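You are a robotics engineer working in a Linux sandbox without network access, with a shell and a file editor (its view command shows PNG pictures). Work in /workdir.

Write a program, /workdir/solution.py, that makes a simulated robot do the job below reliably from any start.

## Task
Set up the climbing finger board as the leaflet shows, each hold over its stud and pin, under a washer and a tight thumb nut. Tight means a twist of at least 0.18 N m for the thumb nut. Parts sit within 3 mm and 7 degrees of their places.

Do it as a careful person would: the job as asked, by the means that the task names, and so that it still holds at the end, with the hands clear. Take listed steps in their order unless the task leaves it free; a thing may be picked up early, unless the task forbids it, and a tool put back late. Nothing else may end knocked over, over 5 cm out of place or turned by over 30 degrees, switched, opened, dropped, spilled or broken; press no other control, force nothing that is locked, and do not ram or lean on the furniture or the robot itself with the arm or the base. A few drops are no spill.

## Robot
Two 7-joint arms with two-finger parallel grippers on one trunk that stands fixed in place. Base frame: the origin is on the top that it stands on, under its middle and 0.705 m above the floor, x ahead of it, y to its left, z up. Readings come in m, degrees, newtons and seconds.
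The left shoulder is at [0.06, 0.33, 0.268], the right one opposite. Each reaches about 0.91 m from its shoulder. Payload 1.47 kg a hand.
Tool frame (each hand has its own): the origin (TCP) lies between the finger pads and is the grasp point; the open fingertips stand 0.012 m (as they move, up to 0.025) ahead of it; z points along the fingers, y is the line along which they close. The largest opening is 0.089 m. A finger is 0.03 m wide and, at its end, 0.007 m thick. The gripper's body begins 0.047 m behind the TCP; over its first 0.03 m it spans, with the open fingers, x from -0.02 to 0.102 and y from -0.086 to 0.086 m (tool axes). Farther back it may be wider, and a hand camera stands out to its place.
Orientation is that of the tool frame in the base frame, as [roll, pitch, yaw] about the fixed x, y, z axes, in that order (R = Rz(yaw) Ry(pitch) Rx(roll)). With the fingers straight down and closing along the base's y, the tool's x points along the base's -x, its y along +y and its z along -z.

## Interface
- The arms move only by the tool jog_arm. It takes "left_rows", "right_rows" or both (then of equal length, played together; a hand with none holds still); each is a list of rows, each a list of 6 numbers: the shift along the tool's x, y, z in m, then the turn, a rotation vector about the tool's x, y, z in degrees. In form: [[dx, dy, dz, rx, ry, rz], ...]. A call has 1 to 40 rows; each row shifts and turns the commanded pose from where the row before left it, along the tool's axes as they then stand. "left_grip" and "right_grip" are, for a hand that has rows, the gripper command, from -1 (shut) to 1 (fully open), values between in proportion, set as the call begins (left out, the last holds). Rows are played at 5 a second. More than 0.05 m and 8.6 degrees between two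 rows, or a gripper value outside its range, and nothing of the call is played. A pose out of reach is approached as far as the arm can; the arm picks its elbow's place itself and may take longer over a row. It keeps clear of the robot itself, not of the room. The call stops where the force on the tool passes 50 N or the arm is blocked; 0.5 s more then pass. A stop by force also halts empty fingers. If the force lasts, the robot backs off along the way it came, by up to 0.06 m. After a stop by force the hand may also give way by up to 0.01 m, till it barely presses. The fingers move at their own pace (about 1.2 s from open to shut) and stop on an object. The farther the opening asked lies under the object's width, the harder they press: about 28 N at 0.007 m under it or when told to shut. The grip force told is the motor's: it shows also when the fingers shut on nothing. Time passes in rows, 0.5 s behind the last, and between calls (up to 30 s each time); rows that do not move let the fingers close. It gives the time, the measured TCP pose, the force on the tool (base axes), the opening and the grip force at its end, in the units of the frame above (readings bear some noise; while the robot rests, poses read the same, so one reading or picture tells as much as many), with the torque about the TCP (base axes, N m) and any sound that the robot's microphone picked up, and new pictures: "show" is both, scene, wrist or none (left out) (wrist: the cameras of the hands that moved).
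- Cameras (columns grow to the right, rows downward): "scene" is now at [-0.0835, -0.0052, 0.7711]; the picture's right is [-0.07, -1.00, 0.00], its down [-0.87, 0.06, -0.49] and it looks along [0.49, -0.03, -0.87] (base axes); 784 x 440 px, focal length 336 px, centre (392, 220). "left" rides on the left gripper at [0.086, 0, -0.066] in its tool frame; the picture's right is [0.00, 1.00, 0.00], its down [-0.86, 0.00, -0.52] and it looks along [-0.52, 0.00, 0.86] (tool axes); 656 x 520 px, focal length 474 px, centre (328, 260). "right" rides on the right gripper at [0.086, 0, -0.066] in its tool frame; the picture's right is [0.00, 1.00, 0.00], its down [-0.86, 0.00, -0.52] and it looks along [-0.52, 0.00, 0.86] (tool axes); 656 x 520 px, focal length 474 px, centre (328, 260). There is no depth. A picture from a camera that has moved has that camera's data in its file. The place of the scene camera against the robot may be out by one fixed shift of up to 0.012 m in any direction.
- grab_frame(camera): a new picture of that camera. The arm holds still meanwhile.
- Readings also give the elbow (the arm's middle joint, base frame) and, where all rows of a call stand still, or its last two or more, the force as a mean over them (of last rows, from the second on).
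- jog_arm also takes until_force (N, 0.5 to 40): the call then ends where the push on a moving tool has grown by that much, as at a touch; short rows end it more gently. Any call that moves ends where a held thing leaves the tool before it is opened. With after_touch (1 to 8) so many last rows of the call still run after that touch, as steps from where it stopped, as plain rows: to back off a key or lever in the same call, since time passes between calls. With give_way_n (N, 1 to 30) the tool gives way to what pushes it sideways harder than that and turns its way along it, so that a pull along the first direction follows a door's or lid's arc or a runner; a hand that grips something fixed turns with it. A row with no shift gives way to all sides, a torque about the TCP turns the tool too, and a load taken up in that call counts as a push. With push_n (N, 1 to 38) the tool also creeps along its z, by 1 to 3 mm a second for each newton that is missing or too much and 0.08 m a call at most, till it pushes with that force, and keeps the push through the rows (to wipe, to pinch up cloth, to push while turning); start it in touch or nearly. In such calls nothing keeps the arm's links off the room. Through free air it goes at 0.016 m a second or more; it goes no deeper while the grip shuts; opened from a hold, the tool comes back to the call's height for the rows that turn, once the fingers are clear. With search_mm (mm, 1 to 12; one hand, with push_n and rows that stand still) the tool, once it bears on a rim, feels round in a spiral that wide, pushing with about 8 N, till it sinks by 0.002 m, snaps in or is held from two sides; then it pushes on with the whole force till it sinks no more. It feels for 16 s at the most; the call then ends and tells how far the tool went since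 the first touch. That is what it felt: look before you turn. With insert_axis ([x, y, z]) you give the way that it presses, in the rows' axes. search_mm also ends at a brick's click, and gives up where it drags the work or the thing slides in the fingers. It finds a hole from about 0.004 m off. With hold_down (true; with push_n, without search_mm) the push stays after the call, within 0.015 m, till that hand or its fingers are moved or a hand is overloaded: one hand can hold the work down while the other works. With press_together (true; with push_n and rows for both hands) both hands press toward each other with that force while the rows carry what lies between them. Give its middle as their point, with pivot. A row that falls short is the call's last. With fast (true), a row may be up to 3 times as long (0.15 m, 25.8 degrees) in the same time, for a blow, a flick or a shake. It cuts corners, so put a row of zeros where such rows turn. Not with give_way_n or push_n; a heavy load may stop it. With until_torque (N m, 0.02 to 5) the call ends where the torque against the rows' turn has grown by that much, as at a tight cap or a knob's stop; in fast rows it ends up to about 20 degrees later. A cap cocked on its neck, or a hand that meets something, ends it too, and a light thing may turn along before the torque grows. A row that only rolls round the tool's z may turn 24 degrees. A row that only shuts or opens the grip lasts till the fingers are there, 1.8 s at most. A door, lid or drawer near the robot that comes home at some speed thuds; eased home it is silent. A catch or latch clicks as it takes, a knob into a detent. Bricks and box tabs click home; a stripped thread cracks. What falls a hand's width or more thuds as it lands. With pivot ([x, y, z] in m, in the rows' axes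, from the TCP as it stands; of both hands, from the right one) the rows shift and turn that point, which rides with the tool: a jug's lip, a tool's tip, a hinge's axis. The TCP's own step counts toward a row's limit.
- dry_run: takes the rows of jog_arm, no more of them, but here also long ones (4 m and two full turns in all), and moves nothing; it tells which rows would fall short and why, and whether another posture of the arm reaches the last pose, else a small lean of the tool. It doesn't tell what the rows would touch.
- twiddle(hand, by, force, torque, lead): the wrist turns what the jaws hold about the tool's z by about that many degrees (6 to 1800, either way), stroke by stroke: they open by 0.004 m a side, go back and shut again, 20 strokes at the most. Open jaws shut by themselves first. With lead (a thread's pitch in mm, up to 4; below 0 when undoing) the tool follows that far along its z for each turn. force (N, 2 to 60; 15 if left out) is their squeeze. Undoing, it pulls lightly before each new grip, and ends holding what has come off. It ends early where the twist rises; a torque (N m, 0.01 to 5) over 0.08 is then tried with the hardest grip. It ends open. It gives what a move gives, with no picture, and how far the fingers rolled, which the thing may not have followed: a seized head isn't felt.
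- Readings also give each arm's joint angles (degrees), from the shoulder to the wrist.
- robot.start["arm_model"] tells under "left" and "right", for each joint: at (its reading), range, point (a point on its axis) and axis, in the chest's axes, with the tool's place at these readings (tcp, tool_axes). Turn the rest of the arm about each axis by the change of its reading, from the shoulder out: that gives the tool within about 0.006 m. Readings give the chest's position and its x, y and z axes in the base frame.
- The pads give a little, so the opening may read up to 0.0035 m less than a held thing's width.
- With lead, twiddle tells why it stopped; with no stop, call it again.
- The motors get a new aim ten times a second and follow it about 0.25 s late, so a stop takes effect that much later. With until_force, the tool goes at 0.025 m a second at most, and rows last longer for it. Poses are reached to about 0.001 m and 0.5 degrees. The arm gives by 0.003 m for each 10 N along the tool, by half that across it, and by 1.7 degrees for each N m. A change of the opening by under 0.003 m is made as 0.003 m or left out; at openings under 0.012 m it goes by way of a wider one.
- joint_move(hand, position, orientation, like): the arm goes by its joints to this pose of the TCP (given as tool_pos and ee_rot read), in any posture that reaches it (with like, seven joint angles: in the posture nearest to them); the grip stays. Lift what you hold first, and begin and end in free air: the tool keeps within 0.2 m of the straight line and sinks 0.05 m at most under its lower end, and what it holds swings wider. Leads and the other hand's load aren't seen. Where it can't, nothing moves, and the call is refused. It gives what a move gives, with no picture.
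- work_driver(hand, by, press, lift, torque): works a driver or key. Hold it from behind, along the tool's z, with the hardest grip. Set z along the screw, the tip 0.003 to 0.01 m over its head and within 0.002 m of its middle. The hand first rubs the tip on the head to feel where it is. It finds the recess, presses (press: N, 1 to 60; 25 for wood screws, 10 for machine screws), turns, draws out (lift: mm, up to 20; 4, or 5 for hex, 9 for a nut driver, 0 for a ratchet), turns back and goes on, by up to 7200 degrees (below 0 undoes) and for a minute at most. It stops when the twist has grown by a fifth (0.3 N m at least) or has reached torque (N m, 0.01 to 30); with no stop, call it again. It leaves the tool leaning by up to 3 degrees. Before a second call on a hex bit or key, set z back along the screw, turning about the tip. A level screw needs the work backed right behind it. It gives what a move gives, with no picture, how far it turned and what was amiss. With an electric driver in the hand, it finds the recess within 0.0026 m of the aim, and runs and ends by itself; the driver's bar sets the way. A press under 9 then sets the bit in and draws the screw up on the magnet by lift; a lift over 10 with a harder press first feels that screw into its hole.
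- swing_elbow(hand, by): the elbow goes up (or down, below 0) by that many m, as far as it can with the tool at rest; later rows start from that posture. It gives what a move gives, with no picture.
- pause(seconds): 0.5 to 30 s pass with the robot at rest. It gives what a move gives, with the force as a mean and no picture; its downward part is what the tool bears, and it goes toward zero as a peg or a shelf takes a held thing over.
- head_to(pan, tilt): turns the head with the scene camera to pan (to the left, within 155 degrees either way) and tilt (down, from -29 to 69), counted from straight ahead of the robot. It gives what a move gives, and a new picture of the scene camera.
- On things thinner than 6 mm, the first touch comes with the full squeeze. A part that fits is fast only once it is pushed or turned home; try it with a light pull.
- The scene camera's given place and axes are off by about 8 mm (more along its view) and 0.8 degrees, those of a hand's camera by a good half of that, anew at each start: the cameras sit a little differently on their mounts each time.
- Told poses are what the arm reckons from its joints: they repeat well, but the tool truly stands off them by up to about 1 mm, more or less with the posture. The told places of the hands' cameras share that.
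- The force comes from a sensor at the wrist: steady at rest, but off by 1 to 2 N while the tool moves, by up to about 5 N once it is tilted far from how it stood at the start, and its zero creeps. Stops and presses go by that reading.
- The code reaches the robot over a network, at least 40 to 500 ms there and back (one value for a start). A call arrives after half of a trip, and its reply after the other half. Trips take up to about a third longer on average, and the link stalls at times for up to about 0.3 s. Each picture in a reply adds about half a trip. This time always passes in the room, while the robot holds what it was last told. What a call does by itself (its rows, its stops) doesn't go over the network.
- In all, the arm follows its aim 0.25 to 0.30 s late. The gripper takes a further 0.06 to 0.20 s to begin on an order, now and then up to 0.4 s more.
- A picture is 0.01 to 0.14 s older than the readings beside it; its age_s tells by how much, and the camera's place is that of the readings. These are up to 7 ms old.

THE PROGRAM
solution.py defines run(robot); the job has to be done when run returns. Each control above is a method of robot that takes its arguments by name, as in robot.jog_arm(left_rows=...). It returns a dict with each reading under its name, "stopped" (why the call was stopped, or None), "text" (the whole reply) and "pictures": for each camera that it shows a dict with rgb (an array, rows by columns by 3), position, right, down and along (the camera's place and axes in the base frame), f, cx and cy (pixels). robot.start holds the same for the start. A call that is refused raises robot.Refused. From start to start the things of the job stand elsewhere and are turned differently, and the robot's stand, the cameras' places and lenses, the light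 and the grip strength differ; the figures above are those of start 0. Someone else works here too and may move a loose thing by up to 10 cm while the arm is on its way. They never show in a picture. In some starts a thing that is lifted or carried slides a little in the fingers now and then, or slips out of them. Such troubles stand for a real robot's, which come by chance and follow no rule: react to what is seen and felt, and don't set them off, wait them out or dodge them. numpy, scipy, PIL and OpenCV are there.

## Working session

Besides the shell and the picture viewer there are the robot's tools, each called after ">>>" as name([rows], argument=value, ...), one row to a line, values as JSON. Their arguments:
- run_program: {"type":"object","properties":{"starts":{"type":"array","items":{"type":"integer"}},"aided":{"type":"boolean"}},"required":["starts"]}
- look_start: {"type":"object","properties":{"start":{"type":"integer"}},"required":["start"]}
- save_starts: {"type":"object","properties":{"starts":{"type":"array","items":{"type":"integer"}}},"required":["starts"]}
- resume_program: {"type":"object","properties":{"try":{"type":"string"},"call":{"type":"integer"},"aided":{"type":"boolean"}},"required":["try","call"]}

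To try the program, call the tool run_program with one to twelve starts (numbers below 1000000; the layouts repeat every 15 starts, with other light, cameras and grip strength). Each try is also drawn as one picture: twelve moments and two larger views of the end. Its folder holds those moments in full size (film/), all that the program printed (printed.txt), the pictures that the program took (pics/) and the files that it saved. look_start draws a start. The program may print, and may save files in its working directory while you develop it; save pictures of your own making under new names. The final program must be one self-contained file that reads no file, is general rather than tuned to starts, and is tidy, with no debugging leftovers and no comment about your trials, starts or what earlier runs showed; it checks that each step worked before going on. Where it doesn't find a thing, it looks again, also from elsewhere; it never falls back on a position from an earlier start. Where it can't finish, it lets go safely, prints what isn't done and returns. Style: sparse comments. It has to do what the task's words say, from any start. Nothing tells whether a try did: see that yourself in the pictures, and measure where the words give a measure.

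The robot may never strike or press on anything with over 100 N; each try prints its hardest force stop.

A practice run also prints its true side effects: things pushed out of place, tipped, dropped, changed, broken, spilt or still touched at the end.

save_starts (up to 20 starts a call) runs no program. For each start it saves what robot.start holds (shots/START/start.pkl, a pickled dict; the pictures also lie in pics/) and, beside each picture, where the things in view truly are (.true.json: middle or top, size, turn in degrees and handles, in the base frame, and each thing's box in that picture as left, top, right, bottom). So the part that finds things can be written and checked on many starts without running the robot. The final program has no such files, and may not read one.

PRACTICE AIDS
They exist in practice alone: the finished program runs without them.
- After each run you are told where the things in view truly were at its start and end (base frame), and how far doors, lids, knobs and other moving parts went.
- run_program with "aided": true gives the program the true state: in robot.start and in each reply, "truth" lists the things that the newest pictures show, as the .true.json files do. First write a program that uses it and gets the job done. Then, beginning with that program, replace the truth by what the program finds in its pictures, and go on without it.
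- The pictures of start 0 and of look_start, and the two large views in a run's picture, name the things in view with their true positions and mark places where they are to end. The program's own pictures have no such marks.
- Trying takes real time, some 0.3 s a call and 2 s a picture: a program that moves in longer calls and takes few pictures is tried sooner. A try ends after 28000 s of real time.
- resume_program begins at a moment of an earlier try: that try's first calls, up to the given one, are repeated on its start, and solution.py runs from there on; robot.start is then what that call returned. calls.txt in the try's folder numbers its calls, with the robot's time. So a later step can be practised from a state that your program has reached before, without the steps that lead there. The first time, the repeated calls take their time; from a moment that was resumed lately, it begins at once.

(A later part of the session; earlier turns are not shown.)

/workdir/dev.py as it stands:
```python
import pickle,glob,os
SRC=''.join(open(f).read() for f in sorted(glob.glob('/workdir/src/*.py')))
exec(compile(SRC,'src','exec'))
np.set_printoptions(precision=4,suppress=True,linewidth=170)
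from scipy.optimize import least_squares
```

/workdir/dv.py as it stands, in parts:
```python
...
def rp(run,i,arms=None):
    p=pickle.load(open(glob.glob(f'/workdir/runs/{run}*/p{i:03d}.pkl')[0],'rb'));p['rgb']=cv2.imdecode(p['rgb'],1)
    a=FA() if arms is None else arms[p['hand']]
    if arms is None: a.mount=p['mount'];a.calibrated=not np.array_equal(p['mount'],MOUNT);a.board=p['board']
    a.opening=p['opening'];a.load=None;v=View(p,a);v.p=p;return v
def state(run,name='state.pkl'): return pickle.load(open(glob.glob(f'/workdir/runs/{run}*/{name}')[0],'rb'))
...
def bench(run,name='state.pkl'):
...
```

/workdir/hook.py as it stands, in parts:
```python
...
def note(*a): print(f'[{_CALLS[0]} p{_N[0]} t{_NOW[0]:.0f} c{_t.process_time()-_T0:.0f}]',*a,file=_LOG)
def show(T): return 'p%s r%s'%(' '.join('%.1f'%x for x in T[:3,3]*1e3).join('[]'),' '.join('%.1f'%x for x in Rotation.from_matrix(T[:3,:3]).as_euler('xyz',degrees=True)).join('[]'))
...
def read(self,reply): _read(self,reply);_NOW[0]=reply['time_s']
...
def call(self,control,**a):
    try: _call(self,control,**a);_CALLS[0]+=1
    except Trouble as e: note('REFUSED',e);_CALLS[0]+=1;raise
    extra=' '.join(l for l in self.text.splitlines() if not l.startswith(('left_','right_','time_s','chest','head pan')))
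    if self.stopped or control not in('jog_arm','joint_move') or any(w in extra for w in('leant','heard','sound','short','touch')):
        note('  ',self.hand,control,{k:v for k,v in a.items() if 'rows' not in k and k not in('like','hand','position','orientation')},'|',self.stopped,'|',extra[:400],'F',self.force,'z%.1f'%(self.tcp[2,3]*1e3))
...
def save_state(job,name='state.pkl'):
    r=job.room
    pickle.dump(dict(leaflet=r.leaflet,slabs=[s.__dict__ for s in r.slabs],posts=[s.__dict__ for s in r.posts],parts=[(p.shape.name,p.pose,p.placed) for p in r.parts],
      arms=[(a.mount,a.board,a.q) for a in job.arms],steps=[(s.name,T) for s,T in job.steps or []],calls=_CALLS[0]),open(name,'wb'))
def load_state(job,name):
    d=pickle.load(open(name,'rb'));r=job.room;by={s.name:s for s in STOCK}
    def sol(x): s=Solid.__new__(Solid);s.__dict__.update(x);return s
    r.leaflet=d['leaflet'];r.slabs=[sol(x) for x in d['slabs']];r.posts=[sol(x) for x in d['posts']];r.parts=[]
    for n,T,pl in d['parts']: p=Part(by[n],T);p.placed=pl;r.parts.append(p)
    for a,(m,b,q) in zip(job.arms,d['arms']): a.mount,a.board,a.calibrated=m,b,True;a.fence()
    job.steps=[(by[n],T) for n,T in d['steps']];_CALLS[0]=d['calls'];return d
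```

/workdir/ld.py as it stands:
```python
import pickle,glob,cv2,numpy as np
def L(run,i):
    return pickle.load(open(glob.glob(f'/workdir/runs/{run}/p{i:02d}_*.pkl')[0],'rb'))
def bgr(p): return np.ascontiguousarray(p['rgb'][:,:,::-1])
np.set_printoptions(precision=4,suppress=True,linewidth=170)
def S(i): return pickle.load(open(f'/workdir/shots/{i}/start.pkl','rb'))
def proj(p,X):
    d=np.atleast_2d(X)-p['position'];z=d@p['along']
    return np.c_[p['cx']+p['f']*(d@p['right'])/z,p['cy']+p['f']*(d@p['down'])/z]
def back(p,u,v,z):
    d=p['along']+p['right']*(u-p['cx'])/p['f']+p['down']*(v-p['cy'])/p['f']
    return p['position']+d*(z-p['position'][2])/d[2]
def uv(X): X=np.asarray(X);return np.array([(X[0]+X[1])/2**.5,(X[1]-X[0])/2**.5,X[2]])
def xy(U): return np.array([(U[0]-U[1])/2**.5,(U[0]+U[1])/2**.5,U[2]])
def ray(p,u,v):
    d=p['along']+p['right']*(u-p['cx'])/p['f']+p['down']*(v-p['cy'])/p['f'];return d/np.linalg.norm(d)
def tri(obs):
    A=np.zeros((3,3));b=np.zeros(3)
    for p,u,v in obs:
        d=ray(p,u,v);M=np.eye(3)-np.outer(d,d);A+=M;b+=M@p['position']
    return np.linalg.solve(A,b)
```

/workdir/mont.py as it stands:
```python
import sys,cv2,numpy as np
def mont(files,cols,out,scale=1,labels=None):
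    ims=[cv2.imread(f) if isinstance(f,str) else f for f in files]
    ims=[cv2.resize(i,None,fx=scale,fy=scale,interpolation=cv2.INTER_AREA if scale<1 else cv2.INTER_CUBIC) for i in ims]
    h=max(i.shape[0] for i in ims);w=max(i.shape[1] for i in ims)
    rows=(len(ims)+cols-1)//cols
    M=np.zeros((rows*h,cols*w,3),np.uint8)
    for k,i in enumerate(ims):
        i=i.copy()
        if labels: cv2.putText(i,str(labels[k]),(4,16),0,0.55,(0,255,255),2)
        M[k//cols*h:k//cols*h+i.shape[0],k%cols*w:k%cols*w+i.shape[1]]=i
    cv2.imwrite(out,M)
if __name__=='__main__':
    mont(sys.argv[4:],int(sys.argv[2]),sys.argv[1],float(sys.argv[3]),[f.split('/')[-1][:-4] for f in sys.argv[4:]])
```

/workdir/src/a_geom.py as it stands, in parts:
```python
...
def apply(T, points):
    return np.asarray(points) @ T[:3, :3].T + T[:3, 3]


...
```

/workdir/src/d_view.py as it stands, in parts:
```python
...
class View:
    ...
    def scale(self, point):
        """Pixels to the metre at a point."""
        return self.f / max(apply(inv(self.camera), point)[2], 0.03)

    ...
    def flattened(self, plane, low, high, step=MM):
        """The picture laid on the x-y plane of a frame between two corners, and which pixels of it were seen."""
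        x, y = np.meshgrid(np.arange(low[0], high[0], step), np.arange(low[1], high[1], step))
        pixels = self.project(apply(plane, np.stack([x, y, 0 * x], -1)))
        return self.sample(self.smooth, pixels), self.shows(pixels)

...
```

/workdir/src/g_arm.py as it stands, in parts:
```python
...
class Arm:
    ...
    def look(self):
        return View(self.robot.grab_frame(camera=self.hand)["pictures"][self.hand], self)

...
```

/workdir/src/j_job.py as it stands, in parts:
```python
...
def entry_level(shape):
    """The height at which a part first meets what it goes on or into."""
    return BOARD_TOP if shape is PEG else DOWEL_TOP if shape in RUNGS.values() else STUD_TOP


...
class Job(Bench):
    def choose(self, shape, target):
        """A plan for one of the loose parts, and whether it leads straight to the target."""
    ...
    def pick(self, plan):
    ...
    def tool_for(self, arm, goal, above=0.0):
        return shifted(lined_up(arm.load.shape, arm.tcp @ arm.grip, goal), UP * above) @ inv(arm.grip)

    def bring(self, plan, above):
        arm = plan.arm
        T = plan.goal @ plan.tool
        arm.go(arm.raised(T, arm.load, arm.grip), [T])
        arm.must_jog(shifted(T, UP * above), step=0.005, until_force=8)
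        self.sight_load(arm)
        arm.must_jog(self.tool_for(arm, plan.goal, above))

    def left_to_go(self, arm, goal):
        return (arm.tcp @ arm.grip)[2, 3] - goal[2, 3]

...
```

```bash
cd /workdir && head -3 runs/014_start1/calls.txt; grep -c REFUSED runs/014_start1/log.txt; grep REFUSED runs/014_start1/log.txt | cut -c1-200
cat > solution.py <<'EOF'
exec(open('/workdir/dev.py').read());exec(open('/workdir/hook.py').read())
def run(robot):
    job=Job(robot)
    load_state(job,'/workdir/runs/014_start1/state9.pkl')
    try:
        shape,target=job.steps[10]
        plan,direct=job.choose(shape,target)
        note('PLAN',direct,plan.arm.hand,plan.cost,show(plan.part.pose),show(plan.goal@plan.tool))
        job.pick(plan)
        arm,goal=plan.arm,plan.goal
        entry=arm.board[2,3]+entry_level(shape)-goal[2,3]
        job.bring(plan,entry+4*MM)
        note('q',arm.q,'F',arm.force)
        arm.jog(job.tool_for(arm,goal,0),step=0.0012,until_force=4)
        note('left %.1f of %.1f'%(job.left_to_go(arm,goal)*1e3,entry*1e3),'F',arm.force,'T',arm.torque,show(inv(goal)@arm.tcp@arm.grip))
        arm.look()
        save_state(job,'state.pkl');pickle.dump((arm.grip,goal),open('g.pkl','wb'))
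        for by in (360,720,1800,1800,1800):
            arm.call("twiddle",hand=arm.hand,by=by,lead=PITCH,torque=TIGHT)
            note('left %.1f'%(job.left_to_go(arm,goal)*1e3),show(arm.tcp),arm.q,arm.opening,arm.torque)
            arm.look()
            if arm.stopped or job.left_to_go(arm,goal)<-0.001: break
    except Trouble as e: print('TROUBLE',e)
EOF
sed -i "s/except Trouble as e: note('REFUSED',e);_CALLS\[0\]+=1;raise/except Trouble as e: note('REFUSED',e);raise/" hook.py; grep -n REFUSED hook.py
```

```text
1 1.6 s jog_arm
2 2.7 s jog_arm
3 5.3 s jog_arm
4
[137 p43 t245 c53] REFUSED joint_move was refused: it found no way there; nothing moved
[139 p43 t247 c53] REFUSED joint_move was refused: it found no way there; nothing moved
[164 p48 t290 c60] REFUSED joint_move was refused: it found no way there; nothing moved
[166 p48 t292 c60] REFUSED joint_move was refused: it found no way there; nothing moved
20:    except Trouble as e: note('REFUSED',e);raise
```

>>> resume_program(try="runs/014_start1", call=262)

```text
start 1: the program ran to its end; ended at 639 s after 23 calls; force stops 0; side effects: none; picture: runs/015_start1/film.png
truly, at the start (base frame, m): red climbing hold middle [0.253, -0.106, 0.02], turned 53.0 degrees; thick washer middle [0.683, 0.148, 0.018], turned 45.0 degrees; blue climbing hold middle [0.226, -0.298, 0.02], turned 107.0 degrees; thick washer middle [0.724, 0.19, 0.018], turned 45.0 degrees; yellow climbing hold middle [0.166, -0.187, 0.02], turned 45.0 degrees; thick washer middle [0.765, 0.231, 0.018], turned 45.0 degrees; thick washer middle [0.806, 0.272, 0.018], turned 45.0 degrees; dark finger rung middle [0.175, -0.069, 0.019], turned 45.0 degrees; pale finger rung middle [0.129, -0.015, 0.016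], turned 70.0 degrees; climbing peg middle [0.58, 0.279, 0.044], turned -154.0 degrees; climbing peg middle [0.696, 0.491, 0.012], turned -44.0 degrees; climbing peg middle [0.764, 0.288, 0.044], turned -80.0 degrees; thumb nut middle [0.659, 0.313, 0.017], turned -41.0 degrees; thumb nut middle [0.513, 0.337, 0.017], turned 165.0 degrees; thumb nut middle [0.672, 0.236, 0.017], turned 160.0 degrees; thumb nut middle [0.726, 0.374, 0.017], turned -4.0 degrees
truly, at the end (base frame, m): red climbing hold middle [0.295, 0.056, 0.037], turned 45.0 degrees; thick washer middle [0.301, 0.05, 0.05], turned 56.0 degrees; blue climbing hold middle [0.452, 0.207, 0.037], turned 135.0 degrees; yellow climbing hold middle [0.383, -0.022, 0.037], turned -45.0 degrees; green climbing hold middle [0.534, 0.134, 0.037], turned -134.0 degrees; dark finger rung middle [0.361, 0.149, 0.036], turned 45.0 degrees; pale finger rung middle [0.398, 0.112, 0.033], turned 45.0 degrees; climbing peg middle [0.58, 0.279, 0.044], turned -154.0 degrees; climbing peg middle [0.696, 0.491, 0.012], turned -44.0 degrees; climbing peg middle [0.764, 0.288, 0.044], turned -80.0 degrees; thumb nut middle [0.301, 0.05, 0.06], turned 148.0 degrees; finger board middle [0.416, 0.094, 0.033], turned 45.0 degrees; finger board leaflet middle [0.239, 0.27, 0.133], turned 45.0 degrees; climbing hold board middle [0.211, -0.147, 0.005], turned 45.0 degrees; fixings board middle [0.656, 0.298, 0.012], turned 45.0 degrees
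truly, parts that move: coffee mill drawer slides from 0 (shut) to 75 (open) mm: 0 at the start, 0 to 0 on the way, 0 at the end
```

```bash
cd /workdir && cat runs/015_start1/log.txt | cut -c1-600; ls runs/015_start1; cat runs/015_start1/calls.txt | tail -26
```

```text
[265 p0 t446 c1] PLAN True left 0.7526195926351651 p[515.1 336.8 9.3] r[-0.0 0.0 110.9] p[302.8 49.5 80.9] r[180.0 -0.1 -30.0]
[268 p1 t450 c1] track thumb nut p[515.7 336.4 10.2] r[-0.0 0.0 110.2] sc 0.95 h 0.97 seen 1.00 moved 1.1 turn 0.8
[270 p2 t453 c1] track thumb nut p[515.7 336.5 10.4] r[-0.0 0.0 110.0] sc 0.87 h 0.91 seen 1.00 moved 0.2 turn 0.2
[271 p2 t456 c1] at grasp p[0.0 0.3 -0.4] r[-0.1 -0.1 0.1] F [-0.5  0.   0.2]
[272 p2 t457 c1] closed 28.7 of 28.4 F [-0.3 -0.2  0.3] p[-0.0 0.2 -0.5] r[-0.1 -0.1 0.1]
[277 p3 t465 c1] in hand p[1.1 -0.4 -1.2] r[0.7 0.2 -0.2] sc 0.69 h 0.69 seen 0.71
[278 p3 t466 c1] q [128.4 -30.1 -79.2 144.7 -41.3  49.7  50.5] F [-0.2 -0.2  0.2]
[279 p3 t469 c1]    left jog_arm {'until_force': 4} | stopped in row 11 (left hand): the force on the tool changed by as much as was asked; the commanded pose now lies on the row's line, as far along as the tool got | left joints allow a turn about the tool's z of: [240.0, -150.0] stopped in row 11 (left hand): the force on the tool changed by as much as was asked; the commanded pose now lies on the row's line, as far along as the tool got F [ 0.2 -0.5  0.7] z89.7
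[279 p3 t469 c1] left 7.6 of 14.0 F [ 0.2 -0.5  0.7] T [0.04 0.06 0.02] p[0.1 -0.3 7.6] r[-0.2 0.1 -0.2]
[281 p4 t489 c1]    left twiddle {'by': 360, 'lead': 1.25, 'torque': 0.25} | None | fingers rolled: 360.0 strokes: 3 F [-0.3 -0.3  0.3] z89.0
[281 p4 t489 c1] left 6.8 p[300.7 49.8 89.0] r[179.7 0.4 149.6] [ 133.3  -41.9  -83.6  144.3  -53.9   55.9 -121.3] 0.0439 [ 0.04 -0.04  0.  ]
[283 p5 t541 c2]    left twiddle {'by': 720, 'lead': 1.25, 'torque': 0.25} | None | fingers rolled: 720.0 strokes: 5 F [ 0.  -0.1  0.2] z86.9
[283 p5 t541 c2] left 4.7 p[300.7 50.2 86.9] r[179.6 0.8 149.3] [  86.6   -6.4  -37.7  149.    -7.8   35.7 -155.2] 0.0439 [ 0.02  0.   -0.02]
[285 p6 t604 c2]    left twiddle {'by': 1800, 'lead': 1.25, 'torque': 0.25} | None | fingers rolled: 900.0 strokes: 6 F [-0.1  0.  -0.1] z84.2
[285 p6 t604 c2] left 2.1 p[301.2 49.9 84.2] r[179.9 0.6 149.5] [  46.5   -4.5    2.9  149.    -0.1   34.9 -161. ] 0.0439 [ 0.   -0.01 -0.01]
[287 p7 t638 c2]    left twiddle {'by': 1800, 'lead': 1.25, 'torque': 0.25} | the twist at the wrist rose to the torque asked for | fingers rolled: 173.0 strokes: 4 stopped: the twist at the wrist rose to the torque asked for F [-0.3 -0.2  0.1] z83.3
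[287 p7 t638 c2] left 1.1 p[301.6 49.7 83.3] r[-179.9 -0.8 -41.9] [ 32.8  -4.6  16.8 149.2   2.   34.5   6. ] 0.0439 [ 0.03 -0.04 -0.01]
calls.txt
film
film.png
g.pkl
log.txt
p000.pkl
p001.pkl
p002.pkl
p003.pkl
p004.pkl
p005.pkl
p006.pkl
p007.pkl
pics
printed.txt
solution.py
state.pkl
260 437.8 s jog_arm
261 437.9 s grab_frame
262 445.7 s jog_arm
263 447.7 s jog_arm
264 449.6 s joint_move
265 449.7 s grab_frame
266 453.1 s jog_arm
267 453.2 s grab_frame
268 455.6 s jog_arm
269 456.9 s jog_arm
270 458.3 s jog_arm
271 459.8 s jog_arm
272 463.5 s jog_arm
273 465.1 s jog_arm
274 465.2 s grab_frame
275 466.2 s jog_arm
276 468.9 s jog_arm
277 469.0 s grab_frame
278 488.9 s twiddle
279 489.0 s grab_frame
280 540.6 s twiddle
281 540.7 s grab_frame
282 604.2 s twiddle
283 604.3 s grab_frame
284 638.5 s twiddle
285 638.6 s grab_frame
```

```bash
cd /workdir && ls -la --time-style=full-iso runs/015_start1 | awk '{print $7,$9}'; cat > t2.py <<'EOF'
from dv import *
ims=[]
for i in range(8):
    v=rp('015',i);ims.append(v.rgb[:,:,::-1].copy())
mont(ims,4,'v/a.png',.62,list(range(8)))
job=bench('015')
for a in job.arms: print(a.hand,a.kin.limits[0])
EOF
python t2.py
```

```text
 
19:21:42.443944065 .
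18:56:41.596011467 ..
00:00:00.000000000 calls.txt
19:21:42.427944066 film
00:00:00.000000000 film.png
19:09:59.265325479 g.pkl
19:21:18.675945133 log.txt
19:09:18.031909451 p000.pkl
19:09:23.336966450 p001.pkl
19:09:47.063835309 p002.pkl
19:09:59.247975645 p003.pkl
19:11:33.845360812 p004.pkl
19:14:56.864713769 p005.pkl
19:18:54.913889386 p006.pkl
19:21:19.889905799 p007.pkl
19:21:19.840802179 pics
18:56:41.892011453 printed.txt
18:56:41.602894922 solution.py
19:09:59.265086170 state.pkl
right [-175.  175.]
left [-22. 175.]
```

View /workdir/v/a.png

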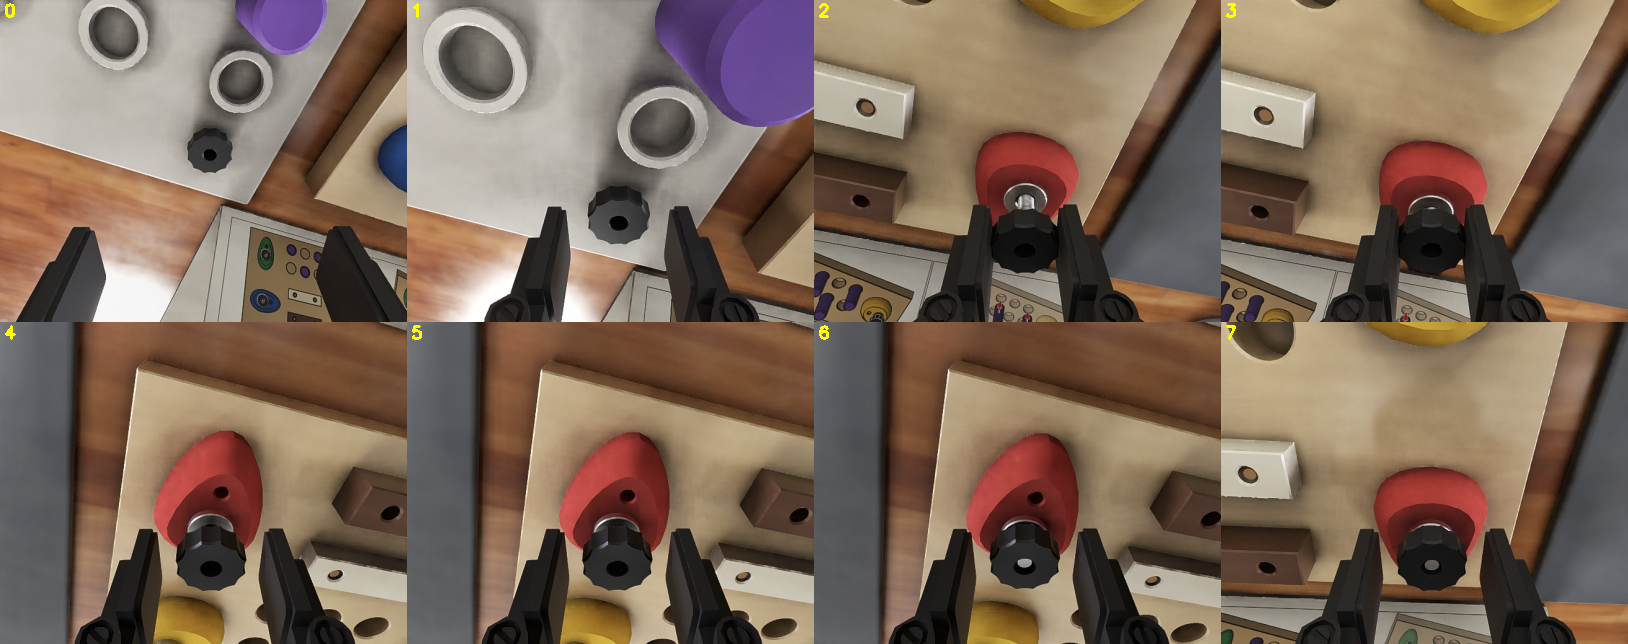

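```bash
cd /workdir && for d in runs/012_* runs/013_* runs/014*; do echo $d $(ls -la --time-style=full-iso $d/p000.pkl $d/log.txt | awk '{print $7}' | cut -c1-8) $(tail -1 $d/calls.txt); done; nproc; ps aux --sort=-%cpu | head -5
```

```text
runs/012_start0 18:01:32 18:01:40 59 102.5 s grab_frame
runs/012_start1 18:01:32 18:01:40 59 107.3 s grab_frame
runs/012_start2 18:01:48 18:01:56 59 106.2 s grab_frame
runs/012_start3 18:01:52 18:02:00 60 125.0 s grab_frame
runs/012_start4 18:01:52 18:01:59 59 105.8 s grab_frame
runs/012_start5 18:01:51 18:02:00 32 59.2 s grab_frame
runs/012_start6 18:01:31 18:01:39 59 110.4 s grab_frame
runs/012_start7 18:01:32 18:01:40 62 113.2 s grab_frame
runs/013_start0 18:08:14 18:08:23 59 104.5 s grab_frame
runs/013_start10 18:07:45 18:07:55 63 138.8 s grab_frame
runs/013_start11 18:07:48 18:07:58 58 112.2 s grab_frame
runs/013_start12 18:08:37 18:08:47 59 124.6 s grab_frame
runs/013_start13 18:08:12 18:08:22 59 105.4 s grab_frame
runs/013_start14 18:07:49 18:07:58 59 114.5 s grab_frame
runs/013_start5 18:08:12 18:08:23 60 137.9 s grab_frame
runs/013_start8 18:07:46 18:07:57 59 127.2 s grab_frame
runs/013_start9 18:08:15 18:08:23 59 112.5 s grab_frame
runs/014_start1 18:53:27 18:40:07 262 443.6 s jog_arm
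2
USER       PID %CPU %MEM    VSZ   RSS TTY      STAT START   TIME COMMAND
agent     3813  4.7  0.0   5676  2968 ?        S    19:56   0:00 bash /dev/fd/3
root         1  0.3  0.3  66088 13780 ?        S<Ll 17:07   0:38 /process_api --firecracker-init --addr 0.0.0.0:2024 --max-ws-buffer-size 32768 --block-local-connections --log-vsock-port 5002 --control-vsock-port 5001 --listen-vsock-port 2024 --tcp-readiness-only --auth-required
```

```bash
cd /workdir && cat > t2.py <<'EOF'
from dv import *
d=state('014');L0=d['leaflet'];best=[]
for i in range(24):
    v=rp('014',i);im,ok=v.flattened(L0@LEAFLET_FACE,(-.215,-.005),(.215,.305),.0004)
    best.append((ok.mean()*v.scale(apply(L0@LEAFLET_FACE,(0,.15,0)))**.3,i,im))
best.sort(key=lambda b:-b[0]);print([b[:2] for b in best[:3]])
cv2.imwrite('v/a.png',best[0][2][::-1,:,::-1])
EOF
python t2.py
```

```text
[(np.float64(7.512199128688827), 2), (np.float64(7.34460309154989), 1), (np.float64(3.135900784947745), 9)][ WARN:0@3.995] global loadsave.cpp:1063 imwrite_ Unsupported depth image for selected encoder is fallbacked to CV_8U.
```

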